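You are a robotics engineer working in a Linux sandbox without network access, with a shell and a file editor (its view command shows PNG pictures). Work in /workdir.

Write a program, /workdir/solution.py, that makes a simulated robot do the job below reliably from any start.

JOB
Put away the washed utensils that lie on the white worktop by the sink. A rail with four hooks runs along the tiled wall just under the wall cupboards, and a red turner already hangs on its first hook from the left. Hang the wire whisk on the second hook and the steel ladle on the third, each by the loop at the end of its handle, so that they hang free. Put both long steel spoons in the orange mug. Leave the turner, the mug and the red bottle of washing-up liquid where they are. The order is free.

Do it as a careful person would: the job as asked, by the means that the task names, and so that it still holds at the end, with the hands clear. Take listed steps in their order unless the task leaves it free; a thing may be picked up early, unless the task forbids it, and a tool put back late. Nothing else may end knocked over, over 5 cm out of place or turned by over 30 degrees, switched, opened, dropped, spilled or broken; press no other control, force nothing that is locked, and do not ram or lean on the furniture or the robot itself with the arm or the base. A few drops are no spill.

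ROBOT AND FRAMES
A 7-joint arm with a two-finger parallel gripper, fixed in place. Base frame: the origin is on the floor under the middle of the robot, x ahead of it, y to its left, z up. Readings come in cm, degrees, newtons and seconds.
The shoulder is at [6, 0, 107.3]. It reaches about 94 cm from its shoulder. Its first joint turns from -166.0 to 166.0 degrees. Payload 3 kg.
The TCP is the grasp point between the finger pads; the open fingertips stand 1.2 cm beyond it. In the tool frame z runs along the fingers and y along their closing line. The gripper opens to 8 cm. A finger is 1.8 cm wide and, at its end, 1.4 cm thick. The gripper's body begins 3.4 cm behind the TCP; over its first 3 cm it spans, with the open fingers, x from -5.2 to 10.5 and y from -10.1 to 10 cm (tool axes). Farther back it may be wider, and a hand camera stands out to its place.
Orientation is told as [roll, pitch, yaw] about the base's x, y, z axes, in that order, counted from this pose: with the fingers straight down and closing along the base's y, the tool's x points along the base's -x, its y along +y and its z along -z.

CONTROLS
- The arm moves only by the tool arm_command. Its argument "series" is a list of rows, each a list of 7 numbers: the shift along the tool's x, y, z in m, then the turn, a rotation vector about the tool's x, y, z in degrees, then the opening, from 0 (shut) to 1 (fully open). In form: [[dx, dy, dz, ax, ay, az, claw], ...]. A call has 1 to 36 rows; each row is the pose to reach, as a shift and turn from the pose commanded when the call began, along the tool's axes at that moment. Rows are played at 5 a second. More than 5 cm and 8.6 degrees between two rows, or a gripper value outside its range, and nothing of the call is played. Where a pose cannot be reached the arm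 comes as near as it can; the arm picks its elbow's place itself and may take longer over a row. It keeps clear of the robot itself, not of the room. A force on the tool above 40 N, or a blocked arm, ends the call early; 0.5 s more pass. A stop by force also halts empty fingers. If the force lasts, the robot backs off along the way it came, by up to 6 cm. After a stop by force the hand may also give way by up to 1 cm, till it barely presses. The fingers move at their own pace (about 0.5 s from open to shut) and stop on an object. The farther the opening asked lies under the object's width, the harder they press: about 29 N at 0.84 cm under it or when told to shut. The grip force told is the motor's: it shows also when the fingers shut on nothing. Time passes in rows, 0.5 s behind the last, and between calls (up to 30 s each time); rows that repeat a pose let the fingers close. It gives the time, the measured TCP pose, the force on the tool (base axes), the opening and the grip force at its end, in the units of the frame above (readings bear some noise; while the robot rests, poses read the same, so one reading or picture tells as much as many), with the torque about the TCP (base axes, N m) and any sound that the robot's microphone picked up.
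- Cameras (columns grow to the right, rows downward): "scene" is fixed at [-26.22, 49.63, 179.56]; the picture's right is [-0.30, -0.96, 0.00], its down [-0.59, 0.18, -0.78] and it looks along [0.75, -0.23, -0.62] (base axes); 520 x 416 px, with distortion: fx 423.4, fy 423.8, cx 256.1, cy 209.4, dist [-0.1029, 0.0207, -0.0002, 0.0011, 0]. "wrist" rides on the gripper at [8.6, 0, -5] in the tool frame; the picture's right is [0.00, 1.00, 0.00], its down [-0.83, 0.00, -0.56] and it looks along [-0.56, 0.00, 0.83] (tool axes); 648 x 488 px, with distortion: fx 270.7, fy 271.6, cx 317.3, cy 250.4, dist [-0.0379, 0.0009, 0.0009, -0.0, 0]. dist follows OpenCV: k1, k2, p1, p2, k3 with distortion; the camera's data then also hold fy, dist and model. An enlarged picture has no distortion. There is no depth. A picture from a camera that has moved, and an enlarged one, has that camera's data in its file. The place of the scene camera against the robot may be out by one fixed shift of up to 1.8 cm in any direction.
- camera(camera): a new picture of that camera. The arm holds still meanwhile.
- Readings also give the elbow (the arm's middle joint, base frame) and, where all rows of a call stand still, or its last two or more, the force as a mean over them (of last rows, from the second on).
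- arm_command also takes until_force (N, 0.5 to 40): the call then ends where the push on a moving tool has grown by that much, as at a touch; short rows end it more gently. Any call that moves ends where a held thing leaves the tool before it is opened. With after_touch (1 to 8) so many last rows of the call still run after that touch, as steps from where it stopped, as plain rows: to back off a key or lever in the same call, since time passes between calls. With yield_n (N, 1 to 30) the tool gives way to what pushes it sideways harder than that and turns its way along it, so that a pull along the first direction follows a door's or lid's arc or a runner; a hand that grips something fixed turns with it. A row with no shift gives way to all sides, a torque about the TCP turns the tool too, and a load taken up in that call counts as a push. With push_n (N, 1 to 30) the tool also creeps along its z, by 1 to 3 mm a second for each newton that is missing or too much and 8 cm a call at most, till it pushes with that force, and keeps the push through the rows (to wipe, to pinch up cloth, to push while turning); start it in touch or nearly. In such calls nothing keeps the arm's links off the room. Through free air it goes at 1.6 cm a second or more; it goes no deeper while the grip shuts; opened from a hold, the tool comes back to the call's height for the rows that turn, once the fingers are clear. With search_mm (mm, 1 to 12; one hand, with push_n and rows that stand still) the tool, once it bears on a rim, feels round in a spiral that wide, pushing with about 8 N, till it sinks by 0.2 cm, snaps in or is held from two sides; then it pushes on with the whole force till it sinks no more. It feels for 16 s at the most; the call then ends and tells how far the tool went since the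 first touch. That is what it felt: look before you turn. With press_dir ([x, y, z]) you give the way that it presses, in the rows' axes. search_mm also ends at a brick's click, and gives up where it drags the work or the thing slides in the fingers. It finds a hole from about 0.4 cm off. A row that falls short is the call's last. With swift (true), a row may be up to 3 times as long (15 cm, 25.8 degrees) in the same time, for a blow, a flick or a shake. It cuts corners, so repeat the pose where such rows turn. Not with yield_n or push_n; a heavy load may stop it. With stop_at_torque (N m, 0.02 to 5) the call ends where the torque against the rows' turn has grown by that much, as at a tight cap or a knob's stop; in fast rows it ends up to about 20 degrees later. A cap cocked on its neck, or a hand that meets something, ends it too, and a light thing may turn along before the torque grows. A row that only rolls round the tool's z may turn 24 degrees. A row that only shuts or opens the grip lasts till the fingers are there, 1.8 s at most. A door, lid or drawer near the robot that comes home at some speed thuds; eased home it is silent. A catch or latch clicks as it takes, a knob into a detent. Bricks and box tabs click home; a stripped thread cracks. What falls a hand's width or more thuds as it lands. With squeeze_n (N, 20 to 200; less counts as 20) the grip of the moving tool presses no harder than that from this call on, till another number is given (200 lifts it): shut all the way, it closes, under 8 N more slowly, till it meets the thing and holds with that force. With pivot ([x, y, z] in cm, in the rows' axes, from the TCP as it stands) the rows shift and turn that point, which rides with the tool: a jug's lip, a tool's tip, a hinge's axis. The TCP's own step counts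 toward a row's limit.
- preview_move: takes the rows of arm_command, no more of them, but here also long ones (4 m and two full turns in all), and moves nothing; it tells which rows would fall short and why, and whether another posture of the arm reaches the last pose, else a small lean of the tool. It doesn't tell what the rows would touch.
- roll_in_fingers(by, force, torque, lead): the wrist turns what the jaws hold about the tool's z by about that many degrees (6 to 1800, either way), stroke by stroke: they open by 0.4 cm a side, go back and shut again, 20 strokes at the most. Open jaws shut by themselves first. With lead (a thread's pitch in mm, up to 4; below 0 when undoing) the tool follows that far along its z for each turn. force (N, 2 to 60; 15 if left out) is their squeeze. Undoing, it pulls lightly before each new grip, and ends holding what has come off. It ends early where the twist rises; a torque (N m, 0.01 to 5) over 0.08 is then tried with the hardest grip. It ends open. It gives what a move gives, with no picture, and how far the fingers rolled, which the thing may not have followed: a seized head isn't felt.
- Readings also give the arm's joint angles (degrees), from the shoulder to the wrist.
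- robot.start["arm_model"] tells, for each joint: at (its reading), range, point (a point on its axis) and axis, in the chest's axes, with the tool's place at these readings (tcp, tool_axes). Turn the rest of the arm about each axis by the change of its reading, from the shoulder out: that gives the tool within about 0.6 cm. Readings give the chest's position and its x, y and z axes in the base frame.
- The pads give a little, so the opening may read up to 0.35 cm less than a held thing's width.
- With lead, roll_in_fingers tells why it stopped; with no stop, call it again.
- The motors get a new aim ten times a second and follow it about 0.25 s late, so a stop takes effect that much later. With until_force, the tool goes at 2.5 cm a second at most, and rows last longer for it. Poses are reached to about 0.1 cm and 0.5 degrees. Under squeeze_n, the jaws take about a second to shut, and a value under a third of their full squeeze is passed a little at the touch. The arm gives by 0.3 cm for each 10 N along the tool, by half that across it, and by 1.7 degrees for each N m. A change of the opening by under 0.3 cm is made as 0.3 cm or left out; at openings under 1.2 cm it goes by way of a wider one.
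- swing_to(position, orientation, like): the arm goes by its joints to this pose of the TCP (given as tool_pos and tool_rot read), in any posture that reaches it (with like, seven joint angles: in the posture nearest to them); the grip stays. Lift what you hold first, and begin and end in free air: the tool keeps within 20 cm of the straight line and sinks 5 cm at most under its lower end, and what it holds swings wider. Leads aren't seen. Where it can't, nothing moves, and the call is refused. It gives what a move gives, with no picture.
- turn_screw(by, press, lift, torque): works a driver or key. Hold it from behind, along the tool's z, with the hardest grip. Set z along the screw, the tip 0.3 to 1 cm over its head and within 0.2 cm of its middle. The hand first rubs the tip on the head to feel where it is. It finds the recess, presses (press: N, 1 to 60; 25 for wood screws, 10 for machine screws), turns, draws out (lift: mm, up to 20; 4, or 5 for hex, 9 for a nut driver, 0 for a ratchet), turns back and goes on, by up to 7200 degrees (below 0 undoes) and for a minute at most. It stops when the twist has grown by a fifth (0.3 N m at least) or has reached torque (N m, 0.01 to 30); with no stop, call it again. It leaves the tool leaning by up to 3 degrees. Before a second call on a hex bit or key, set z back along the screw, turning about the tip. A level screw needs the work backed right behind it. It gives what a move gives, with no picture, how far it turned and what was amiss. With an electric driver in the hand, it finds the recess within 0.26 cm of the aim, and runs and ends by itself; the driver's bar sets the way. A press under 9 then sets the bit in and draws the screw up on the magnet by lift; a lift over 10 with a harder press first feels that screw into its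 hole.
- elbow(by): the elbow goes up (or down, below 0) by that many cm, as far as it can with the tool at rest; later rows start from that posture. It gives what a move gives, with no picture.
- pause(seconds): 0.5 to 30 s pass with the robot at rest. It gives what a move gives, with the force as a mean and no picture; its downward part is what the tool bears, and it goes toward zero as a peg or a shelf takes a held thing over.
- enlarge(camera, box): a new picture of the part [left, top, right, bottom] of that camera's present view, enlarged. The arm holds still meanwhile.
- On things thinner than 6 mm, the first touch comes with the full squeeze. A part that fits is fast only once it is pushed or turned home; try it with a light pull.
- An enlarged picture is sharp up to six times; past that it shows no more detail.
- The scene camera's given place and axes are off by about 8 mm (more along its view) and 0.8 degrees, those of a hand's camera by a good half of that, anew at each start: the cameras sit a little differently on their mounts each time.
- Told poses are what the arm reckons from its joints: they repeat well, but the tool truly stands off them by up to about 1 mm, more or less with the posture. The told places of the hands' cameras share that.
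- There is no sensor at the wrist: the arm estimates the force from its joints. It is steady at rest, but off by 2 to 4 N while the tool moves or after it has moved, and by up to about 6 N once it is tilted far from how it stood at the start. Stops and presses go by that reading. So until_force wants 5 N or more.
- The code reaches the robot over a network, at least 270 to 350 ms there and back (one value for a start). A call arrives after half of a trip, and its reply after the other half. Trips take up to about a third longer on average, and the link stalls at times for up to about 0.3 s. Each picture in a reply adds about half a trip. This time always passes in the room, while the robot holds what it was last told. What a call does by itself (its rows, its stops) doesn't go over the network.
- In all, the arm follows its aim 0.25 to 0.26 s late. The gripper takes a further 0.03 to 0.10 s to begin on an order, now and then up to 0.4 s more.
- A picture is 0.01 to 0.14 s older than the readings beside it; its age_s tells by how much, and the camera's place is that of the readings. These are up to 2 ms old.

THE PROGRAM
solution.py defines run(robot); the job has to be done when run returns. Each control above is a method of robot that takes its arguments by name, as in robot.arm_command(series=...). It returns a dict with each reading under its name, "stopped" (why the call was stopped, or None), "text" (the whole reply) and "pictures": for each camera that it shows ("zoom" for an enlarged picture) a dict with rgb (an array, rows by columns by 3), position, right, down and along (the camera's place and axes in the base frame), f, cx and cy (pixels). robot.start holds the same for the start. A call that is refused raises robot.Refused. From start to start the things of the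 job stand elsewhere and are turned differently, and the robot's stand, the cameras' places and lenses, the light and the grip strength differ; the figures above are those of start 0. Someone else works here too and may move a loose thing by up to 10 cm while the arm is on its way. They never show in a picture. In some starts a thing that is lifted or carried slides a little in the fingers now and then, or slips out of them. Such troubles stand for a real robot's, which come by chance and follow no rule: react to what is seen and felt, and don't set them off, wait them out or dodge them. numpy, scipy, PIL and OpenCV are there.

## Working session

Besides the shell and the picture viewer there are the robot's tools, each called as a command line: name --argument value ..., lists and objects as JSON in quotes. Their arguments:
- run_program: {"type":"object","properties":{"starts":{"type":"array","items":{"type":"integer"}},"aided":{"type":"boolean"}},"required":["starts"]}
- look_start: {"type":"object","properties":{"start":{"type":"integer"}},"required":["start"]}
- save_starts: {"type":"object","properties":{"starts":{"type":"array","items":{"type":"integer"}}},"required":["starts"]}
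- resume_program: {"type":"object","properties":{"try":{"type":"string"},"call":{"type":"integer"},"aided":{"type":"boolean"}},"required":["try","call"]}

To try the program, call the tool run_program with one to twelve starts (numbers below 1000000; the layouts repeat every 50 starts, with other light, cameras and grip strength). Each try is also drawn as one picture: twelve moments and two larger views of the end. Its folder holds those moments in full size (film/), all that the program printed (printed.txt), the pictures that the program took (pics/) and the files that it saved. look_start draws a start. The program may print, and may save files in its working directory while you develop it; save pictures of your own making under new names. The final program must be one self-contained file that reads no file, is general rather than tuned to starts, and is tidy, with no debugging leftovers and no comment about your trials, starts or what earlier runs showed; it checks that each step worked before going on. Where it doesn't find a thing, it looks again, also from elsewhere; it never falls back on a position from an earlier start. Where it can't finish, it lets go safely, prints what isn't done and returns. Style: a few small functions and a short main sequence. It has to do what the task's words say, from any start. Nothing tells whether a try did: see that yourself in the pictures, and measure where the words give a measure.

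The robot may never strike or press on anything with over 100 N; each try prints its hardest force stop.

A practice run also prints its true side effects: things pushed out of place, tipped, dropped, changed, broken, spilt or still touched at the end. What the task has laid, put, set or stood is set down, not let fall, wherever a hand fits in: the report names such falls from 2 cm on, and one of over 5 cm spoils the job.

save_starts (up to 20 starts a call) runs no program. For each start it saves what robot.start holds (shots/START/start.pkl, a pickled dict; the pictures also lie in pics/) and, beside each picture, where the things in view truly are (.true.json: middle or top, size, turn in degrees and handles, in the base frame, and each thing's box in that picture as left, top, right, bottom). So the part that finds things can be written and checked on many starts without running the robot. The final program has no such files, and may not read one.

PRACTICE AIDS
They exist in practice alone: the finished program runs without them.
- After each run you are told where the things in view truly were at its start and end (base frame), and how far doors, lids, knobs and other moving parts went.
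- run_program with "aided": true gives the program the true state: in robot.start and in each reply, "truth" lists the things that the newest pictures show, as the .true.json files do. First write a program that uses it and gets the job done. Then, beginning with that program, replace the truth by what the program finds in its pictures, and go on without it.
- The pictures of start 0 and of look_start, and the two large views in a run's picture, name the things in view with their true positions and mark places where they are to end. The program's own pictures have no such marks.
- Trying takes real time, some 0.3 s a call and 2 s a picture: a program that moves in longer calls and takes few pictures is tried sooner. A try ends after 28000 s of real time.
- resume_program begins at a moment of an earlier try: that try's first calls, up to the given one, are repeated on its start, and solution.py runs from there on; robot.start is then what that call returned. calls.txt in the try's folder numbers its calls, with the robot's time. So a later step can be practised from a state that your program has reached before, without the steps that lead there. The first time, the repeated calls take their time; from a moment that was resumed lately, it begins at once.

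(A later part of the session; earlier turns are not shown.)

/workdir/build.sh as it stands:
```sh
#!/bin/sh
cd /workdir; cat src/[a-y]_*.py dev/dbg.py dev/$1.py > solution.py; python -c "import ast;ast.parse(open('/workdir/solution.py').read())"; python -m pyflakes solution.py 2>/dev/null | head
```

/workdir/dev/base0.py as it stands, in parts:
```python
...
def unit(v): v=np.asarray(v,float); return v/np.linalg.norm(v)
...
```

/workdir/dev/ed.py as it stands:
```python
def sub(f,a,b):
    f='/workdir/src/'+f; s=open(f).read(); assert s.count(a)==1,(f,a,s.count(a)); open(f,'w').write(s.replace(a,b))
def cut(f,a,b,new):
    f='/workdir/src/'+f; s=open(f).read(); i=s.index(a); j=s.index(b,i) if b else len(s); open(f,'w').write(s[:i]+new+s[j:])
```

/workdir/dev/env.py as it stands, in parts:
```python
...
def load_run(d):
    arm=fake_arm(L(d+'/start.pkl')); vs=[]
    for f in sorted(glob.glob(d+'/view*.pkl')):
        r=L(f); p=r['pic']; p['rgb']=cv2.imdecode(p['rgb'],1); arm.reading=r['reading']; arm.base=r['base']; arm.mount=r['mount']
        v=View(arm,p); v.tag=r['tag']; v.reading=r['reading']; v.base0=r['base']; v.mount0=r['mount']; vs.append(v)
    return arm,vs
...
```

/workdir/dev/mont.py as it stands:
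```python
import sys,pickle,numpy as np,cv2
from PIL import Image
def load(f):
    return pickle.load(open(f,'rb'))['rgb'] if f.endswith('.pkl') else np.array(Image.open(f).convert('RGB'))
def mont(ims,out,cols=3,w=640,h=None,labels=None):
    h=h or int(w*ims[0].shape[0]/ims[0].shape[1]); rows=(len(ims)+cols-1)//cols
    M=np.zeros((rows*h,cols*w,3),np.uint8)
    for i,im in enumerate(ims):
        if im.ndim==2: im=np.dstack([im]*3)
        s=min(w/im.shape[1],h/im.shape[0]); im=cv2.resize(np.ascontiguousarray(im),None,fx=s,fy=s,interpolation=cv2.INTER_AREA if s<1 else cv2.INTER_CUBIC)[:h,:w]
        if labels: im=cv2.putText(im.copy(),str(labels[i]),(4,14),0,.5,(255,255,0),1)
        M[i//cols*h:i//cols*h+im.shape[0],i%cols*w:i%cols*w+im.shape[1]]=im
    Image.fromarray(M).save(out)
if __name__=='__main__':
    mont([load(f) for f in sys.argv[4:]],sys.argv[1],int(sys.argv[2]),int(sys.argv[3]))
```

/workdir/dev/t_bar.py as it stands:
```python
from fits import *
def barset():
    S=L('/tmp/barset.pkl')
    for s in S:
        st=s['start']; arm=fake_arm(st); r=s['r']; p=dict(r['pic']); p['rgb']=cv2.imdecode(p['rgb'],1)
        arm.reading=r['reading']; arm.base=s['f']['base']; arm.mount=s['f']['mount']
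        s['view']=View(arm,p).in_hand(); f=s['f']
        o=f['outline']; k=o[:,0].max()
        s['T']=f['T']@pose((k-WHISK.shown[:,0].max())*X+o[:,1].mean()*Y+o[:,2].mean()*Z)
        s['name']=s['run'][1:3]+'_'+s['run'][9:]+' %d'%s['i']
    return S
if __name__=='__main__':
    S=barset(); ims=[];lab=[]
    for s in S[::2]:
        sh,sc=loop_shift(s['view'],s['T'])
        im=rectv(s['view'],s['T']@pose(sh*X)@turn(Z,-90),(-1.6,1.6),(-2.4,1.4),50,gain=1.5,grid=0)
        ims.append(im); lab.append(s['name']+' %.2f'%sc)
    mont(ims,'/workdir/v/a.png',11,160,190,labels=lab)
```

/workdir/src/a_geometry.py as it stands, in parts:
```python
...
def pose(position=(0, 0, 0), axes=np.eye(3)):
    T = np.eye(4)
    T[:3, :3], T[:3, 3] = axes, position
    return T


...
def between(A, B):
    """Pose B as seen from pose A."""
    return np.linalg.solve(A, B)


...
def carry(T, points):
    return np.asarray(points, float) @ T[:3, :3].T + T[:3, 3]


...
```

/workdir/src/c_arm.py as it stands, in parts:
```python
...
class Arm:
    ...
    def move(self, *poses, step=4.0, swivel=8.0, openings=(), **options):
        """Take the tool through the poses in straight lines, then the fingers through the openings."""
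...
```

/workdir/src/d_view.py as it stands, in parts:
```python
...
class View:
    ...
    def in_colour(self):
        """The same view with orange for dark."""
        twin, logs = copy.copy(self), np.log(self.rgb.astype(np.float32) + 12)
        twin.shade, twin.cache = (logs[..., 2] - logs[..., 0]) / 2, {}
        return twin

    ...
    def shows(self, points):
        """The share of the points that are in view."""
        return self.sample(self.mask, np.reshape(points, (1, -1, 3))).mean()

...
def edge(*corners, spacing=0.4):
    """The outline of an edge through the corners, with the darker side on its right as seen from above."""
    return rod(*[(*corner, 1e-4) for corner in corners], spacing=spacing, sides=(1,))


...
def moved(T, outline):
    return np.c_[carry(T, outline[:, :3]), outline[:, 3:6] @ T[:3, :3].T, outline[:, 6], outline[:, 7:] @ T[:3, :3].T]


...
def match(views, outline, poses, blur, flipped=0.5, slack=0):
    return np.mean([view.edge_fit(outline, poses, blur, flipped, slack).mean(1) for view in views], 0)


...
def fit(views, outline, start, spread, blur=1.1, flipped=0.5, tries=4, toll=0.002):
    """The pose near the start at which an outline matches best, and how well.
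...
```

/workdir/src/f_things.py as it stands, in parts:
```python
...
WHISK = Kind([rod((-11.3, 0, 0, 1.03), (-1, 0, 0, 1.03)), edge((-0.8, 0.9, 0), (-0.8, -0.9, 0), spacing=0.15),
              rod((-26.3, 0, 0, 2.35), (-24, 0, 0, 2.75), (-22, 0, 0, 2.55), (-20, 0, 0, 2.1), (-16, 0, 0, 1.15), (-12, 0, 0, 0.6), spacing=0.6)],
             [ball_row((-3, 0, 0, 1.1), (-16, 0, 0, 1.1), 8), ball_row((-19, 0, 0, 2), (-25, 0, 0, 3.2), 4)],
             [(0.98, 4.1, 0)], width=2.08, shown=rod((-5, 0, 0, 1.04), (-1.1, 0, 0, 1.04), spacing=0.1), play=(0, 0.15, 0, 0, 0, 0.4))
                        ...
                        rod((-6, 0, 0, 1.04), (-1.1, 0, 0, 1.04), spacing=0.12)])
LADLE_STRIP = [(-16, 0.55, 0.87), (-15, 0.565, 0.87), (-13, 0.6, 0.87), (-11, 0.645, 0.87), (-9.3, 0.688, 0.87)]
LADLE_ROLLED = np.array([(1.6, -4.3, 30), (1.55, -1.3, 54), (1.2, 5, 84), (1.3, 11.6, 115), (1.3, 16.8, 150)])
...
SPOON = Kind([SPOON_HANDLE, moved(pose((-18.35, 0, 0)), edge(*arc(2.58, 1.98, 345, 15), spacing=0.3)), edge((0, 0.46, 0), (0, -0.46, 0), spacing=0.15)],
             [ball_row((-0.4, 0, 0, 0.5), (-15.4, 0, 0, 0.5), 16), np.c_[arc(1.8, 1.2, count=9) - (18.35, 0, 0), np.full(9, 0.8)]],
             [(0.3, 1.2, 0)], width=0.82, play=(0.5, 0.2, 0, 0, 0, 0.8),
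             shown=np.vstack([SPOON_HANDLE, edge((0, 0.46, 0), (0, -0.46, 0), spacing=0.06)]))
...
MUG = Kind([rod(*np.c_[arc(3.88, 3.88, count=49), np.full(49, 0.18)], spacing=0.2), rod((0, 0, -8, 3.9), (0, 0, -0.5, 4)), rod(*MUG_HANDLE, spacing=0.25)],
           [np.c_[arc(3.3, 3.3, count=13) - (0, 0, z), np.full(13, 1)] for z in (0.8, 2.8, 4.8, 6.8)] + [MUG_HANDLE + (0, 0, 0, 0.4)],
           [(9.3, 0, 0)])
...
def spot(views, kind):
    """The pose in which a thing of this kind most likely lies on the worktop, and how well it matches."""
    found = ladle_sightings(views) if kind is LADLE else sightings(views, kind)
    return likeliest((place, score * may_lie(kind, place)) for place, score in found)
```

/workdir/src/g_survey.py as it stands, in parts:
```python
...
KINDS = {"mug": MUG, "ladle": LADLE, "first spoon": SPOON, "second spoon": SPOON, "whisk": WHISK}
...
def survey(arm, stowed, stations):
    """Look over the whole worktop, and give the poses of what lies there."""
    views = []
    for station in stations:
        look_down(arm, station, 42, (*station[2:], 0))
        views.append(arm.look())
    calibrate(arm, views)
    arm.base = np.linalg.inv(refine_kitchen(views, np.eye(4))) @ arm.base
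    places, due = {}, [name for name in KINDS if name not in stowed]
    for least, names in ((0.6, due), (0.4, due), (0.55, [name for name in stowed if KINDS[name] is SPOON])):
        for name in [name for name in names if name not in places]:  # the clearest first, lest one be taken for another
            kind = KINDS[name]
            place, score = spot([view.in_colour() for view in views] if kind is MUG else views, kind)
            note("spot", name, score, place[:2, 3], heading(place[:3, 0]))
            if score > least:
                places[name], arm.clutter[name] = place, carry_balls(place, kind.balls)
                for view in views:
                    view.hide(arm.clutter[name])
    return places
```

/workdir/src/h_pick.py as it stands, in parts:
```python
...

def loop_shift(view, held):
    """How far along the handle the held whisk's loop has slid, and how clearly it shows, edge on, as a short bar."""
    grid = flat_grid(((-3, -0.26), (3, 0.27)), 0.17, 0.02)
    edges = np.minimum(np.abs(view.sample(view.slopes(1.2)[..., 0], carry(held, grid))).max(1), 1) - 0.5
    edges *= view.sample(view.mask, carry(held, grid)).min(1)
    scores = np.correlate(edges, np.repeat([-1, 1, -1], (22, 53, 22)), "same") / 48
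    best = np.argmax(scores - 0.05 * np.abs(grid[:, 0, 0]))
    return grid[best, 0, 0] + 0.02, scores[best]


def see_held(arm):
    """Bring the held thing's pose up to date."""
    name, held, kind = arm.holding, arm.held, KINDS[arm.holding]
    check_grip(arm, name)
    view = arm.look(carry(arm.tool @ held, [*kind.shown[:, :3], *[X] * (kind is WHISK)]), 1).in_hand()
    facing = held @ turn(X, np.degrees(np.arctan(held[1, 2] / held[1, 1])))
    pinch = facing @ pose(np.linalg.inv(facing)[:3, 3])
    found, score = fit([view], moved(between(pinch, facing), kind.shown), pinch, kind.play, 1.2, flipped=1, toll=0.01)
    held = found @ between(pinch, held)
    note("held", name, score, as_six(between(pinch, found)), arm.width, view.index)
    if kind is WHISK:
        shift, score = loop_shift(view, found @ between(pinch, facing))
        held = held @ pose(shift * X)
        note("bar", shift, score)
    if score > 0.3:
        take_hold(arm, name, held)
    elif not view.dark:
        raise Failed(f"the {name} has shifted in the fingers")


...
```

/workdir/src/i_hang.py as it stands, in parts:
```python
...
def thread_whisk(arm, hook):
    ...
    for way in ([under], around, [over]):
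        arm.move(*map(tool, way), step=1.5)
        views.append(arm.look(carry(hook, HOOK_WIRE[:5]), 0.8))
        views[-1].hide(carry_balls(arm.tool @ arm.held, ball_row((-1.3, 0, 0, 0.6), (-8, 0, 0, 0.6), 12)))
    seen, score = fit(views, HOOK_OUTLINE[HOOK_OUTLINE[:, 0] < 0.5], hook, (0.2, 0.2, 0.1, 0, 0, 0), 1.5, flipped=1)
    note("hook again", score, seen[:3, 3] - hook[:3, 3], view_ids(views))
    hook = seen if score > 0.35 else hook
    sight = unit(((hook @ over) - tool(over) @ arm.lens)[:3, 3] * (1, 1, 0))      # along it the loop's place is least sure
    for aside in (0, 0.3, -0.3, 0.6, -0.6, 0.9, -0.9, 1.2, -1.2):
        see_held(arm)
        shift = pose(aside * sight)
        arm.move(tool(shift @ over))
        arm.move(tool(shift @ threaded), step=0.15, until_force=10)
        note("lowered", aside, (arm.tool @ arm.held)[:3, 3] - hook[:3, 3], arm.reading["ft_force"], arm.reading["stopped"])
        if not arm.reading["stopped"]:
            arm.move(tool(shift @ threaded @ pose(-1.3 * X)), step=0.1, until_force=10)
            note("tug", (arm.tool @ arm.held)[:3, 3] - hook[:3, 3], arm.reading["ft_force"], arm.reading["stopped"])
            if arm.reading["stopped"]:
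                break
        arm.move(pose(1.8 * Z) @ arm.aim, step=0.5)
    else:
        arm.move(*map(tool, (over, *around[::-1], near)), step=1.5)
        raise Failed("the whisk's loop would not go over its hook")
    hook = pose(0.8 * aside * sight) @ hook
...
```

```bash
cd /workdir/dev; cat > e1.py <<'E'
from ed import *
cut('h_pick','def loop_shift','def see_held','''def end_shift(view, held):
    """How far along its handle the held whisk has slid, and how clearly the domed end of that shows."""
    slides = np.linspace(-3, 3, 301)
    scores = match([view], WHISK_END, np.array([held @ pose(slide * X) for slide in slides]), 1.2, 1, 3)
    best = np.argmax(scores - 0.05 * np.abs(slides))
    return slides[best], scores[best]


''')
sub('h_pick','shift, score = loop_shift(view','shift, score = end_shift(view')
sub('f_things','LADLE_STRIP = [','''DOME = np.array([(-0.98, 1, 0.17), (-0.88, 0.92, 0.17), (-0.78, 0.77, 0.17), (-0.61, 0.48, 0.17), (-0.545, 0.25, 0.17)])
WHISK_END = np.vstack([edge(*DOME, spacing=0.04), edge(*DOME[::-1] * (1, -1, 1), spacing=0.04)])
LADLE_STRIP = [''')
E
cat ed.py; ./py e1.py; cat > t_bar4.py <<'E'
from t_bar import *
S=barset()
last=None
for s in S:
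    tr=[t for t in s['r']['reading'].get('truth',[]) if 'whisk' in t['name'] and t.get('handles')]
    if not tr: continue
    Ti=np.linalg.inv(s['view'].tool); c=carry(Ti,tr[0]['centre']); h=carry(Ti,tr[0]['handles'][0])
    sh,sc=end_shift(s['view'],s['T']); T=s['T']@pose(sh*X)
    o=c+unit(h-c)*13.6
    pin=T@pose(-3*X)
    F,s2=fit([s['view']],moved(between(pin,T),WHISK.shown),pin,(0,.1,.5,0,0,.4),1.2,flipped=1,toll=.003,tries=2); F=F@between(pin,T)
    sh,sc=end_shift(s['view'],F); F=F@pose(sh*X)
    print(s['name'],'est-true',between(T,pose(o))[:3,3],'with z',between(F,pose(o))[:3,3],'%.2f %.2f'%(s2,sc))
E
./py t_bar4.py
```

```text
def sub(f,a,b):
    f='/workdir/src/'+f; s=open(f).read(); assert s.count(a)==1,(f,a,s.count(a)); open(f,'w').write(s.replace(a,b))
def cut(f,a,b,new):
    f='/workdir/src/'+f; s=open(f).read(); i=s.index(a); j=s.index(b,i) if b else len(s); open(f,'w').write(s[:i]+new+s[j:])Traceback (most recent call last):
  File "/workdir/dev/e1.py", line 2, in <module>
    cut('h_pick','def loop_shift','def see_held','''def end_shift(view, held):
    ~~~^^^^^^^^^^^^^^^^^^^^^^^^^^^^^^^^^^^^^^^^^^^^^^^^^^^^^^^^^^^^^^^^^^^^^^^
        """How far along its handle the held whisk has slid, and how clearly the domed end of that shows."""
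        ^^^^^^^^^^^^^^^^^^^^^^^^^^^^^^^^^^^^^^^^^^^^^^^^^^^^^^^^^^^^^^^^^^^^^^^^^^^^^^^^^^^^^^^^^^^^^^^^^^^^
    ...<5 lines>...
    
    
    ''')
    ^^^^
  File "/workdir/dev/ed.py", line 4, in cut
    f='/workdir/src/'+f; s=open(f).read(); i=s.index(a); j=s.index(b,i) if b else len(s); open(f,'w').write(s[:i]+new+s[j:])
                           ~~~~^^^
FileNotFoundError: [Errno 2] No such file or directory: '/workdir/src/h_pick'
Traceback (most recent call last):
  File "/workdir/dev/t_bar4.py", line 8, in <module>
    sh,sc=end_shift(s['view'],s['T']); T=s['T']@pose(sh*X)
          ^^^^^^^^^
NameError: name 'end_shift' is not defined
```

```bash
cd /workdir/dev; sed -i "s/'h_pick'/'h_pick.py'/; s/'f_things'/'f_things.py'/" e1.py; ./py e1.py; ./py t_bar4.py
```

```text
31_55 13 est-true [-0.19 -0.39 -0.59] with z [-0.55 -0.21  0.64] 1.40 0.88
31_55 14 est-true [-0.43 -0.05 -0.5 ] with z [-0.67 -0.1   0.26] 1.16 0.75
31_55 18 est-true [-0.36 -0.12 -0.51] with z [-0.62 -0.04  0.13] 1.13 0.91
31_64 14 est-true [-0.4  -0.13 -0.52] with z [-0.57 -0.22  0.57] 1.48 0.77
31_64 15 est-true [-0.35  0.1  -0.35] with z [-0.37  0.1  -0.28] 1.33 1.38
31_64 19 est-true [-0.39  0.13 -0.39] with z [-0.39  0.13 -0.4 ] 1.49 1.16
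31_68 28 est-true [-0.4  -0.23 -0.45] with z [-0.4  -0.23 -0.49] 1.33 0.70
31_68 29 est-true [-0.45  0.14 -0.5 ] with z [-0.49  0.18 -0.37] 1.27 0.66
31_68 33 est-true [-0.41  0.04 -0.44] with z [-0.51  0.14  0.01] 1.07 0.90
31_72 13 est-true [-0.21 -0.33 -0.5 ] with z [-0.57 -0.21  0.82] 1.36 0.76
31_72 14 est-true [-0.49  0.02 -0.52] with z [-0.59  0.05 -0.26] 1.04 1.18
31_72 18 est-true [-0.43 -0.08 -0.53] with z [-0.51 -0.12 -0.28] 1.45 1.16
31_73 13 est-true [-0.32  0.05 -0.39] with z [-0.3   0.05 -0.46] 1.38 0.90
31_73 14 est-true [-0.45  0.14 -0.51] with z [-0.47  0.13 -0.42] 1.12 0.74
31_73 18 est-true [-0.41  0.33 -0.67] with z [-0.52  0.39 -0.2 ] 0.76 0.72
31_76 26 est-true [-0.44  0.02 -0.53] with z [-0.42  0.05 -0.68] 1.49 0.84
31_76 27 est-true [-0.26  0.07 -0.36] with z [-0.38  0.1   0.04] 1.11 0.83
31_76 31 est-true [-0.23  0.22 -0.3 ] with z [-0.35  0.27  0.03] 1.04 0.97
32_51 13 est-true [-0.36 -0.03 -0.52] with z [-0.32 -0.02 -0.55] 1.39 0.94
32_51 14 est-true [-0.44  0.14 -0.82] with z [-0.52  0.16 -0.61] 1.36 0.69
32_51 18 est-true [-0.41  0.16 -0.8 ] with z [-0.53  0.19 -0.26] 1.31 0.93
32_54 13 est-true [-0.41  0.21 -0.56] with z [-0.69  0.12  0.17] 1.38 0.87
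32_54 14 est-true [-0.26  0.41 -0.42] with z [-0.48  0.33  0.21] 1.07 0.77
32_54 18 est-true [-0.33  0.23 -0.43] with z [-0.5   0.26  0.07] 1.02 0.84
32_56 26 est-true [-0.2   0.25 -0.5 ] with z [-0.32  0.19  0.05] 0.98 0.70
32_56 27 est-true [-0.24  0.29 -0.42] with z [-0.32  0.21  0.13] 1.19 0.87
32_56 31 est-true [-0.24  0.08 -0.5 ] with z [-0.28  0.08 -0.37] 1.67 1.21
32_57 14 est-true [-0.27 -0.02 -0.56] with z [-0.35  0.01 -0.36] 1.23 0.77
32_57 15 est-true [-0.4   0.14 -0.48] with z [-0.56  0.15  0.04] 1.25 0.77
32_57 19 est-true [-0.43  0.25 -0.49] with z [-0.63  0.27  0.25] 1.11 0.86
32_58 13 est-true [-0.42  0.21 -0.57] with z [-0.4   0.22 -0.67] 1.30 0.96
32_58 14 est-true [-0.3   0.34 -0.64] with z [-0.34  0.36 -0.46] 1.24 0.60
32_58 18 est-true [-0.29  0.41 -0.61] with z [-0.69  0.24  1.28] 1.14 0.76
32_58 19 est-true [-0.29  0.26 -0.78] with z [-0.47  0.34 -0.06] 1.20 0.90
32_58 20 est-true [-0.11  0.44 -0.95] with z [-0.67  0.18  1.23] 1.07 0.69
32_59 13 est-true [-0.2   0.05 -0.46] with z [-0.24  0.04 -0.32] 1.02 0.69
32_59 14 est-true [-0.43  0.08 -0.49] with z [-0.55  0.09 -0.15] 1.08 1.25
32_59 18 est-true [-0.44  0.25 -0.58] with z [-0.52  0.23 -0.38] 1.37 1.12
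32_60 27 est-true [-0.38  0.04 -0.47] with z [-0.32  0.05 -0.57] 1.22 0.84
32_60 28 est-true [-0.39  0.2  -0.52] with z [-0.49  0.15 -0.16] 1.32 0.77
32_60 32 est-true [-0.43  0.16 -0.6 ] with z [-0.55  0.23 -0.09] 1.42 0.91
36_69 14 est-true [-0.67  0.   -0.57] with z [-0.86 -0.19  0.56] 1.31 0.70
36_69 15 est-true [-0.66  0.27 -0.54] with z [-0.74  0.23 -0.34] 1.02 0.84
36_69 19 est-true [-0.62  0.38 -0.53] with z [-0.74  0.31 -0.06] 0.95 0.91
36_70 26 est-true [-0.41 -0.08 -0.59] with z [-0.39 -0.08 -0.74] 1.27 0.81
36_70 27 est-true [-0.44 -0.02 -0.51] with z [-0.48 -0.06 -0.21] 1.09 0.77
36_70 31 est-true [-0.4   0.11 -0.5 ] with z [-0.57  0.18  0.18] 0.82 0.83
38_100 14 est-true [-0.55 -0.11 -0.49] with z [-0.79 -0.19  0.66] 1.40 0.72
38_100 15 est-true [-0.49  0.05 -0.48] with z [-0.55  0.07 -0.35] 1.25 0.74
38_100 19 est-true [-0.52  0.13 -0.45] with z [-0.62  0.2  -0.01] 1.21 0.84
38_103 26 est-true [-0.37 -0.07 -0.57] with z [-0.37 -0.06 -0.61] 1.37 0.89
38_103 27 est-true [-0.25 -0.11 -0.57] with z [-0.33 -0.08 -0.3 ] 1.31 1.23
38_103 31 est-true [-0.22 -0.07 -0.55] with z [-0.2  -0.05 -0.65] 1.03 1.09
38_106 14 est-true [-0.21 -0.15 -0.49] with z [-0.27 -0.15 -0.42] 1.45 0.87
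38_106 15 est-true [-0.27  0.08 -0.48] with z [-0.37  0.04 -0.18] 1.18 0.76
38_106 19 est-true [-0.34  0.16 -0.55] with z [-0.48  0.21 -0.1 ] 0.87 0.81
38_109 14 est-true [-0.17 -0.05 -0.48] with z [-0.17 -0.06 -0.44] 1.12 0.73
38_109 15 est-true [-0.42 -0.03 -0.47] with z [-0.48  0.   -0.31] 1.35 1.21
38_109 19 est-true [-0.37  0.08 -0.49] with z [-0.37  0.08 -0.49] 1.28 1.20
38_112 105 est-true [-0.3  -0.45 -0.57] with z [-0.74 -0.21  1.04] 1.35 0.95
38_112 106 est-true [-0.17 -0.15 -0.46] with z [-0.69 -0.25  1.52] 1.07 0.87
38_115 14 est-true [-0.39 -0.18 -0.42] with z [-0.79  0.02  0.85] 1.28 0.85
38_115 15 est-true [-0.38  0.21 -0.57] with z [-0.42  0.18 -0.4 ] 1.15 0.83
38_115 19 est-true [-0.32  0.23 -0.4 ] with z [-0.56  0.27  0.22] 0.94 0.92
39_112 14 est-true [-0.19 -0.02 -0.45] with z [-0.39  0.13  0.31] 1.16 0.79
39_112 15 est-true [-0.31  0.16 -0.45] with z [-0.39  0.2  -0.16] 1.29 1.21
39_112 19 est-true [-0.31  0.27 -0.35] with z [-0.34  0.25 -0.19] 1.39 1.09
39_127 13 est-true [-0.51 -0.08 -0.48] with z [-0.49 -0.08 -0.57] 1.55 0.95
39_127 14 est-true [-0.39 -0.01 -0.4 ] with z [-0.65 -0.08  0.27] 1.29 0.96
39_127 18 est-true [-0.38  0.08 -0.45] with z [-0.6   0.08  0.15] 1.13 0.94
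39_127 19 est-true [-0.36 -0.12 -0.44] with z [-0.44 -0.08 -0.18] 1.11 1.13
39_127 20 est-true [-0.31 -0.07 -0.62] with z [-1.01 -0.06  1.3 ] 1.26 0.92
39_129 27 est-true [-0.42  0.14 -0.43] with z [-0.42  0.14 -0.54] 1.42 0.85
39_129 28 est-true [-0.29  0.02 -0.56] with z [-0.33 -0.03 -0.29] 1.01 0.75
39_129 32 est-true [-0.35  0.19 -0.43] with z [-0.37  0.19 -0.37] 0.89 0.86
39_131 13 est-true [-0.5   0.01 -0.39] with z [-0.46  0.02 -0.56] 1.32 0.91
39_131 14 est-true [-0.37  0.22 -0.53] with z [-0.43  0.18 -0.17] 1.27 0.60
39_131 18 est-true [-0.41  0.3  -0.54] with z [-0.37  0.3  -0.72] 1.15 0.64
39_133 13 est-true [-0.37 -0.24 -0.52] with z [-0.79 -0.14  0.86] 1.22 0.81
39_133 14 est-true [-0.44 -0.15 -0.56] with z [-0.48 -0.12 -0.37] 1.30 0.81
39_133 18 est-true [-0.44 -0.16 -0.46] with z [-0.68 -0.08  0.24] 1.15 0.89
39_135 13 est-true [-0.3  -0.49 -0.45] with z [-0.72 -0.33  0.82] 1.04 0.85
39_135 14 est-true [-0.37 -0.01 -0.48] with z [-0.57 -0.    0.  ] 1.31 1.16
39_135 18 est-true [-0.39  0.12 -0.75] with z [-0.55  0.09 -0.28] 1.46 1.10
39_135 34 est-true [-0.35 -0.5  -0.51] with z [-0.73 -0.38  0.62] 1.44 0.73
39_135 35 est-true [-0.28 -0.19 -0.62] with z [-0.52 -0.17  0.08] 1.21 0.70
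39_135 39 est-true [-0.35 -0.1  -0.7 ] with z [-0.39 -0.09 -0.56] 1.29 1.09
39_135 40 est-true [-0.26  0.03 -1.22] with z [-0.48 -0.04 -0.38] 1.15 1.08
39_135 41 est-true [-0.18 -0.1  -1.27] with z [-0.22 -0.08 -1.07] 1.12 0.95
39_135 42 est-true [-0.2   0.1  -1.99] with z [-0.28  0.09 -1.48] 1.25 0.87
39_135 43 est-true [-0.15  0.09 -2.19] with z [-0.43 -0.05 -0.83] 1.06 1.08
39_135 44 est-true [-0.18 -0.   -3.43] with z [-0.22  0.11 -3.44] 1.00 0.58
39_135 45 est-true [-0.2   0.12 -3.33] with z [-0.3   0.12 -2.55] 1.09 0.67
39_135 46 est-true [-0.3   0.24 -3.86] with z [-0.46  0.18 -2.42] 1.24 0.56
39_135 61 est-true [-0.46 -0.11 -0.44] with z [-0.84  0.02  0.63] 1.44 0.75
39_135 62 est-true [-0.35  0.31 -0.68] with z [-0.49  0.37 -0.15] 1.27 1.37
39_135 66 est-true [-0.48  0.44 -0.53] with z [-0.58  0.4  -0.18] 1.27 1.28
39_137 13 est-true [-0.56 -0.   -0.58] with z [-0.5   0.01 -0.66] 1.31 1.01
39_137 14 est-true [-0.41  0.07 -0.63] with z [-0.55  0.02 -0.06] 1.30 0.71
39_137 18 est-true [-0.45  0.09 -0.62] with z [-0.63  0.16 -0.06] 0.98 0.77
39_139 14 est-true [-0.25 -0.09 -0.48] with z [-0.55  0.13  0.86] 1.15 0.70
39_139 15 est-true [-0.12  0.18 -0.45] with z [-0.22  0.23 -0.19] 1.21 0.82
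39_139 19 est-true [-0.07  0.2  -0.53] with z [-0.18  0.16 -0.16] 0.91 0.95
39_139 20 est-true [-0.2   0.19 -0.46] with z [-0.42  0.32  0.18] 0.96 0.92
39_139 21 est-true [-0.08  0.29 -0.54] with z [-0.16  0.34 -0.2 ] 1.00 0.85
```

```bash
cd /workdir; grep -h -B1 " tug " runs/03[1-9]*/log.txt | grep -v TRUE | cut -c1-110 | grep -v '^--' | head -90; grep -h -A1 "lowered.*as much" runs/03[1-9]*/log.txt | grep -v expected | grep '\[.*\[.*\[' | cut -c1-120 | head
```

```text
[169/276] lowered 0 [-1.36  0.03  0.97] [0.9, -2.2, -3.5] None
[171/279] tug [-1.5   0.06  0.94] [2.2, -1.4, -1.9] stopped in row 5: the force on the tool changed by as much
[174/279] lowered 0 [-1.38 -0.02  1.05] [-2.7, -2.5, 0.3] None
[176/283] tug [-1.51 -0.09  0.92] [-2.9, -1.4, -0.5] stopped in row 5: the force on the tool changed by as muc
[343/503] lowered 0 [-1.38  0.07  0.98] [-1.8, -2.1, 1.1] None
[346/508] tug [-1.73 -0.08  0.78] [-4.7, -1.4, 0.6] stopped in row 8: the force on the tool changed by as much
[176/292] lowered 0 [-1.44  0.    0.95] [0.5, -4.8, 0.7] None
[178/296] tug [-1.53  0.04  0.89] [1.8, -0.8, 1.5] stopped in row 6: the force on the tool changed by as much 
[176/281] lowered 0 [-1.38  0.06  0.92] [3.2, -2.8, 1.4] None
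[177/284] tug [-1.54  0.09  0.88] [3.2, 2.1, 2.6] stopped in row 6: the force on the tool changed by as much a
[335/523] lowered 0 [-1.43  0.06  1.01] [3.3, -1.9, -3.1] None
[337/528] tug [-1.57  0.05  0.88] [2.4, -1.7, -4.5] stopped in row 6: the force on the tool changed by as much
[177/347] lowered 0 [-1.45  0.05  1.01] [3.0, 3.0, -0.8] None
[179/352] tug [-1.57 -0.    0.94] [-0.6, 3.2, -0.4] stopped in row 7: the force on the tool changed by as much
[177/412] lowered 0 [-1.4   0.02  1.03] [3.6, -0.1, -2.9] None
[179/417] tug [-1.52  0.06  0.9 ] [4.6, 1.8, -2.8] stopped in row 4: the force on the tool changed by as much 
[304/611] lowered 0 [-1.4  -0.04  0.98] [-0.3, -3.4, -2.2] None
[306/615] tug [-1.52 -0.05  0.99] [0.2, -1.0, -1.5] stopped in row 5: the force on the tool changed by as much
[164/344] lowered 0 [-1.41  0.05  1.03] [3.1, -0.3, -4.4] None
[166/348] tug [-1.58  0.02  0.83] [4.4, 1.6, -6.5] stopped in row 6: the force on the tool changed by as much 
[171/370] tug [-1.87 -0.77  0.26] [0.4, 2.2, 1.5] None
[177/385] lowered -0.30 [-1.48  0.44  0.66] [-2.2, -1.2, 0.4] None
[179/391] tug [-1.81  0.21  0.58] [2.1, 1.3, 0.7] stopped in row 9: the force on the tool changed by as much a
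[169/375] lowered 0 [-1.43  0.01  1.01] [2.4, -2.0, -1.8] None
[171/380] tug [-1.53  0.02  0.85] [1.7, -0.6, -2.1] stopped in row 5: the force on the tool changed by as much
[328/675] lowered 0 [-1.44  0.    1.03] [-2.9, 3.3, -3.0] None
[330/679] tug [-1.5   0.03  0.89] [-3.6, 6.2, -2.2] stopped in row 5: the force on the tool changed by as much
[199/526] lowered 0 [-1.47 -0.    0.96] [-1.5, 0.2, 1.1] None
[201/534] tug [-1.53 -0.02  0.91] [-2.2, 2.8, 0.1] stopped in row 7: the force on the tool changed by as much 
[308/791] lowered 0 [-1.37  0.03  1.02] [1.1, 0.5, 0.0] None
[310/797] tug [-1.52  0.09  0.86] [4.2, 2.5, -0.4] stopped in row 6: the force on the tool changed by as much 
[198/532] lowered 0 [-1.41  0.07  0.98] [-2.3, -0.5, -2.0] None
[200/538] tug [-1.63  0.07  0.89] [-2.7, 1.6, -2.5] stopped in row 7: the force on the tool changed by as much
[336/824] lowered 0 [-1.44  0.04  0.99] [1.1, 2.3, -1.8] None
[338/831] tug [-1.55  0.06  0.94] [3.7, 4.3, -2.3] stopped in row 6: the force on the tool changed by as much 
[192/524] lowered 0 [-1.37  0.04  1.09] [-3.7, 0.3, -2.8] None
[194/531] tug [-1.45  0.04  0.94] [-2.9, 0.9, -2.6] stopped in row 5: the force on the tool changed by as much
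[170/474] lowered 0 [-1.33 -0.02  0.96] [1.6, 1.0, -1.1] None
[172/479] tug [-1.48 -0.04  0.89] [1.4, 1.8, -2.9] stopped in row 5: the force on the tool changed by as much 
[180/474] lowered 0 [-1.41  0.03  1.01] [-4.5, 0.0, -1.1] None
[182/481] tug [-1.59  0.09  1.  ] [-5.8, 1.6, -1.4] stopped in row 5: the force on the tool changed by as much
[179/531] lowered 0 [-1.37  0.03  0.94] [-1.2, 0.7, -1.5] None
[181/537] tug [-1.54  0.05  0.91] [-0.5, 2.3, -0.2] stopped in row 5: the force on the tool changed by as much
[191/514] lowered 0.30 [-1.   -0.19  0.74] [-2.4, -0.2, -2.6] None
[195/526] tug [-2.12 -0.76  0.47] [0.0, -0.3, -2.8] None
[201/549] lowered -0.30 [-1.48  0.26  0.77] [-0.8, -0.8, -3.1] None
[204/557] tug [-1.65  0.21  0.66] [-0.3, 1.6, -2.8] stopped in row 6: the force on the tool changed by as much
[326/899] lowered 0 [-1.33  0.04  1.  ] [-2.2, 2.6, 2.2] None
[328/905] tug [-1.49  0.04  0.86] [-1.0, 5.5, 3.6] stopped in row 6: the force on the tool changed by as much 
[184/551] lowered 0 [-1.4   0.01  1.08] [1.1, 1.4, -0.5] None
[186/557] tug [-1.49 -0.03  0.87] [1.8, 3.5, 2.3] stopped in row 6: the force on the tool changed by as much a
[185/555] lowered 0 [-1.36 -0.03  0.96] [1.8, 0.9, 3.3] None
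[187/562] tug [-1.53 -0.01  0.92] [2.4, 3.5, 2.4] stopped in row 6: the force on the tool changed by as much a
[455/1236] lowered 0 [-1.57  0.02  1.55] [-1.7, 0.0, 9.7] None
[458/1245] tug [-2.24 -0.82  0.65] [-1.4, 1.6, 1.2] None
[465/1262] lowered 0.30 [-1.14 -0.06  1.04] [-0.7, -0.5, 1.3] None
[469/1271] tug [-2.04 -0.94  0.54] [-1.7, 0.8, -0.7] None
[475/1290] lowered -0.30 [-1.66  0.18  1.  ] [-1.9, -0.3, 2.6] None
[479/1298] tug [-2.54 -0.62  0.52] [-0.6, 2.6, 0.3] None
[489/1324] tug [-1.73 -1.13  0.61] [-1.7, 1.5, 1.1] None
[496/1341] lowered -0.60 [-1.87  0.28  1.07] [-1.6, 0.3, 1.6] None
[500/1351] tug [-2.78 -0.51  0.56] [-1.0, 1.4, 1.7] None
[506/1368] lowered 0.90 [-0.67 -0.38  1.03] [-1.2, -0.8, 2.1] None
[510/1378] tug [-1.47 -1.26  0.57] [-1.0, 2.3, 0.8] None
[517/1397] lowered -0.90 [-2.19  0.46  1.02] [-1.6, 0.3, 1.2] None
[520/1405] tug [-3.04 -0.36  0.58] [-2.3, 0.6, 0.7] None
[782/1924] lowered 0 [-1.42 -0.01  1.03] [-3.9, -0.2, 2.8] None
[784/1929] tug [-1.6  -0.    0.86] [-3.4, 0.1, 2.4] stopped in row 7: the force on the tool changed by as much
[188/610] lowered 0 [-1.39  0.05  1.01] [2.2, -3.1, -0.3] None
[191/618] tug [-1.6  -0.07  0.78] [2.1, -0.5, 1.2] stopped in row 9: the force on the tool changed by as much 
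[183/564] lowered 0.30 [-0.98 -0.24  0.74] [0.3, 4.5, 3.0] None
[187/575] tug [-2.02 -0.75  0.24] [1.0, 6.7, 2.3] None
[193/597] lowered -0.30 [-1.47  0.31  0.73] [0.4, 5.5, 2.4] None
[195/604] tug [-1.7   0.28  0.64] [1.5, 9.7, 1.6] stopped in row 7: the force on the tool changed by as much a
[386/649]    TRUE in hand stand_in_mug [-5.89  1.16  2.57] [-0.59  1.22  0.58]
[160/348] lowered 0 [-1.55 -0.23  1.98] [-1.2, -0.1, 2.9] stopped in row 11: the force on the tool changed by as much as
[516/1041]    TRUE in hand stand_in_mug [-9.43 -0.    3.91] [-1.3 -0.   0.9]
[184/490] lowered 0 [-1.57 -0.01  2.01] [-0.7, -1.0, -0.7] stopped in row 11: the force on the tool changed by as much a
[177/542] lowered 0 [-1.61 -0.13  1.94] [0.3, 4.5, 3.5] stopped in row 11: the force on the tool changed by as much as w
```

```bash
cd /workdir/dev; cat > e1.py <<'E'
from ed import *
sub('i_hang.py','for aside in (0, 0.3, -0.3, 0.6, -0.6, 0.9, -0.9, 1.2, -1.2):','for aside in (-0.1, -0.4, 0.2, -0.7, 0.5, -1, 0.8, -1.3):')
sub('i_hang.py','''        if not arm.reading["stopped"]:
            arm.move(tool(shift @ threaded @''','''        if not arm.reading["stopped"] and (arm.tool @ arm.held - hook @ threaded)[2, 3] < 0.3:
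            arm.move(tool(shift @ threaded @''')
sub('g_survey.py','''    places, due = {}, [name for name in KINDS if name not in stowed]
    for least, names in ((0.6, due), (0.4, due), (0.55, [name for name in stowed if KINDS[name] is SPOON])):''',
'''    places, due = {}, [name for name in KINDS if name not in stowed]
    for least, names in ((0.25, ["mug"]), (0.6, due), (0.4, due), (0.55, [name for name in stowed if KINDS[name] is SPOON])):''')
E
./py e1.py; grep -h "spot mug" ../runs/0[23]*/log.txt | awk '{print $4}' | sort -n | uniq -c | head -30 | tr '\n' ' '; grep "spot\|stands\|FAILED" ../runs/039_start137/log.txt | cut -c1-120; sed -n 28,38p ../src/f_things.py
```

```text
      2 0.05       8 0.06       3 0.07       1 0.08       4 0.12       5 0.13       1 0.14       1 0.35       7 0.36       2 0.38       3 0.44       5 0.45       1 0.46       1 0.47       2 0.48       4 0.49       4 0.50       1 0.51       4 0.52       4 0.53       6 0.54       3 0.55       8 0.56       3 0.57       5 0.58       9 0.59       2 0.60       6 0.61       7 0.62       8 0.63 [21/51] spot mug 0.49 [-40.87 -73.58] -86.42
[21/63] spot ladle 0.50 [-22.03 -24.25] -0.77
[21/72] spot first spoon 0.67 [-52.72 -43.56] 94.24
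[21/88] spot second spoon 0.66 [-41.26 -33.67] 90.37
[21/107] spot whisk 0.58 [-24.41 -10.82] 5.79
[21/126] spot mug 0.49 [-40.87 -73.59] -86.28
[21/151] spot ladle 0.50 [-22.03 -24.25] -0.76
[21/170] spot whisk 0.58 [-24.37 -10.82] 5.65
[395/1166] stands 1.02 -96.30 [-0.   -0.   -0.27  0.   -1.32 -1.44] 33
[453/1293] stands 0.88 -76.01 [ 0.03  0.03  0.3  -0.    1.51  1.32] 39
[497/1394] spot mug 0.36 [-41.34 -73.42] 139.19
[497/1407] spot mug 0.36 [-41.35 -73.41] 139.59
[497/1416] spot first spoon 0.33 [  5.55 -12.05] 88.58
[497/1424] spot second spoon 0.33 [  5.6  -11.97] 88.20
[564/1551] spot mug 0.45 [-40.88 -73.53] -86.80
[564/1556] spot first spoon 0.15 [-37.67 -90.38] -72.89
[564/1560] spot second spoon 0.17 [-32.62 -92.76] -61.82
[564/1565] spot mug 0.45 [-40.88 -73.53] -86.93
[564/1569] spot first spoon 0.08 [-64.4  -20.83] -135.94
[564/1574] spot second spoon 0.10 [-63.76 -20.95] -136.17
[640/1715] spot mug 0.38 [-41.34 -73.35] 118.40
[640/1721] spot first spoon 0.31 [  5.55 -34.5 ] -88.33
[640/1726] spot second spoon 0.35 [  5.61 -37.87] -88.01
[640/1732] spot mug 0.38 [-41.34 -73.35] 118.62
[640/1738] spot first spoon 0.35 [  5.66 -37.86] -87.73
[640/1743] spot second spoon 0.30 [  5.55 -35.35] -88.23
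[706/1860] spot mug 0.44 [-40.9 -73.6] -85.59
[706/1865] spot first spoon 0.19 [-33.12 -93.26] -64.59
[706/1869] spot second spoon 0.18 [-32.54 -93.54] -62.37
[706/1873] spot mug 0.45 [-40.9  -73.59] -82.34
[706/1878] spot first spoon 0.10 [-64.24 -21.36] -136.20
[706/1882] spot second spoon 0.10 [-64.24 -21.36] -136.20
[780/2002] spot mug 0.50 [-41.35 -73.42] -80.76
[780/2007] spot first spoon 0.30 [  5.43 -12.23] 88.15
[780/2012] spot second spoon 0.29 [  5.47 -35.2 ] -88.01
[780/2018] spot mug 0.50 [-41.35 -73.42] -80.74
[780/2023] spot first spoon 0.29 [  5.45 -35.21] -88.04
[780/2027] spot second spoon 0.29 [  5.45 -35.19] -88.02
[852/2139] spot mug 0.47 [-40.9  -73.52] -86.18
[852/2144] spot first spoon 0.19 [-31.91 -93.44] -60.58
[852/2149] spot second spoon 0.18 [-32.62 -93.66] -62.95
[852/2153] spot mug 0.46 [-40.9  -73.53] -86.36
[852/2158] spot first spoon 0.00 [-55.92 -13.77] 40.47
[852/2162] spot second spoon 0.00 [-56.04 -13.53] 41.24
[925/2281] spot mug 0.36 [-41.4  -73.33] 138.60
[925/2286] spot first spoon 0.34 [  5.69 -11.6 ] 87.46
[925/2291] spot second spoon 0.35 [  5.59 -38.1 ] -88.23
[925/2297] spot mug 0.36 [-41.4  -73.35] 139.68
[925/2302] spot first spoon 0.35 [  5.62 -38.11] -88.14
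[925/2307] spot second spoon 0.32 [  5.76 -12.12] 86.89
[998/2423] spot mug 0.45 [-40.9  -73.62] -87.10
[998/2427] spot first spoon 0.21 [-31.97 -93.57] -60.72
[998/2431] spot second spoon 0.19 [-32.36 -93.13] -61.22
[998/2435] spot mug 0.45 [-40.9  -73.62] -87.24
[998/2440] spot first spoon 0.08 [-64.53 -21.34] -137.62
[998/2444] spot second spoon 0.10 [-64.52 -21.52] -136.91
[1070/2562] spot mug 0.36 [-41.39 -73.42] 139.63
[1070/2566] spot first spoon 0.34 [  5.57 -11.8 ] 88.40
[1070/2572] spot second spoon 0.34 [  5.56 -11.99] 88.46
[1070/2577] spot mug 0.36 [-41.39 -73.41] 139.92
[1070/2582] spot first spoon 0.34 [  5.55 -11.98] 88.59
[1070/2587] spot second spoon 0.34 [  5.58 -11.98] 88.45
[1142/2701] spot mug 0.44 [-40.79 -73.51] -85.49
[1142/2705] spot first spoon 0.19 [-31.94 -93.31] -60.84
[1142/2709] spot second spoon 0.20 [-31.84 -93.49] -60.83
[1142/2714] spot mug 0.44 [-40.79 -73.51] -85.38
[1142/2718] spot first spoon 0.00 [-54.03 -11.18] 46.11
[1142/2722] spot second spoon 0.00 [-54.16 -11.37] 45.75
[1213/2836] spot mug 0.35 [-41.24 -73.45] 135.56
[1213/2841] spot first spoon 0.33 [  5.52 -38.08] -88.51
[1213/2846] spot second spoon 0.32 [  5.57 -38.05] -88.00
[1213/2851] spot mug 0.36 [-41.31 -73.28] 67.45
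[1213/2856] spot first spoon 0.33 [  5.53 -38.08] -88.39
[1213/2861] spot second spoon 0.33 [  5.52 -38.1 ] -88.37
WHISK_END = np.vstack([edge(*DOME, spacing=0.04), edge(*DOME[::-1] * (1, -1, 1), spacing=0.04)])
LADLE_STRIP = [(-16, 0.55, 0.87), (-15, 0.565, 0.87), (-13, 0.6, 0.87), (-11, 0.645, 0.87), (-9.3, 0.688, 0.87)]
LADLE_ROLLED = np.array([(1.6, -4.3, 30), (1.55, -1.3, 54), (1.2, 5, 84), (1.3, 11.6, 115), (1.3, 16.8, 150)])
LADLE_BOWL = np.array([-26, 0, 5.3])
LADLE = Kind([strip((-22, 0.5, 1.1), (-17.4, 0.53, 0.9), *LADLE_STRIP, (-5, 0.83, 0.87), (-2.4, 0.96, 0.87), (0.3, 1.02, 0.87), rim=0.1),
              moved(pose((-25.3, 0, 5.5)) @ turn(Y, 86), rod(*np.c_[arc(4, 4, count=33), np.full(33, 0.05)], spacing=0.5, sides=(1,), face=Z)),
              rod((-27.8, 0, 5.2, 3.7), (-25.5, 0, 5.5, 4.1), spacing=0.3)],
             [ball_row((-3, 0, 0.9, 1), (-24, 0, 1.2, 1), 12), carry_balls(pose((-27, 0, 5.3)) @ turn(Y, 82), np.c_[arc(2.3, 2.3, count=7), np.full(7, 2.3)])],
             [(1.6, -5.3, 0), (1, 19, 180), *LADLE_ROLLED, *LADLE_ROLLED * (1, 1, -1)],
             width=1.14, shown=strip(*LADLE_STRIP, spacing=0.1), play=(0, 0.2, 0.4, 0, 7, 0.7))
SPOON_HANDLE = strip((-15.8, 0.29, 0), (0, 0.46, 0), spacing=0.5)
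```

```bash
cd /workdir; grep "spot mug 0\.[01]" runs/0[23]*/log.txt | cut -c1-120 | awk -F: '{print $1}' | uniq -c
```

```text
     24 runs/032_start53/log.txt
```

```bash
cd /workdir/dev; cat > t_x.py <<'E'
from env import *
arm,vs=load_run('../runs/032_start53'); vs=[v for v in vs if v.tag=='survey'][:4]; arm.base=vs[-1].base0; arm.mount=vs[-1].mount0
p,s=spot([v.in_colour() for v in vs],MUG); print(p[:3,3],s)
E
./py t_x.py; head -12 ../runs/032_start53/log.txt | cut -c1-120
```

```text
[-51.45 -80.8  100.3 ] 0.11954636039412725
[0/4] kitchen 0.44 [91.61 16.5   0.    0.    0.    0.31]
[8/21] kitchen 0.23 [91.23 15.46  0.    0.    0.   -0.49]
[16/40] kitchen 0.51 [91.1  66.45  0.    0.    0.    0.15]
[39/93] spot mug 0.12 [-51.34 -81.6 ] 87.37
[39/106] spot ladle 0.52 [-46.74 -56.81] -91.61
[39/116] spot first spoon 0.30 [-37.13 -11.61] -178.42
[39/124] spot second spoon 0.30 [-37.18 -11.63] -178.17
[39/132] spot whisk 0.49 [-22.38 -64.45] 1.30
[39/136] spot mug 0.12 [-51.29 -81.63] 87.49
[39/140] spot ladle 0.51 [-46.75 -56.81] -91.70
[39/144] spot first spoon 0.32 [-37.05 -11.53] -178.91
[39/148] spot second spoon 0.30 [-24.94 -58.04] 0.17
```

```bash
cd /workdir/dev; timeout 500 ./py dry.py 0 6 1 3 2>&1 | tail -12; cd ..; ./build.sh full; wc -l solution.py
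```

```text
0  28s 265 calls OK {} ['slide first spoon']
1  22s 238 calls OK {} []
2  25s 250 calls OK {} ['slide first spoon']
3  18s 252 calls OK {} ['slide second spoon']
4  20s 254 calls OK {} []
5  22s 247 calls OK {} ['slide second spoon']
1505 solution.py
```

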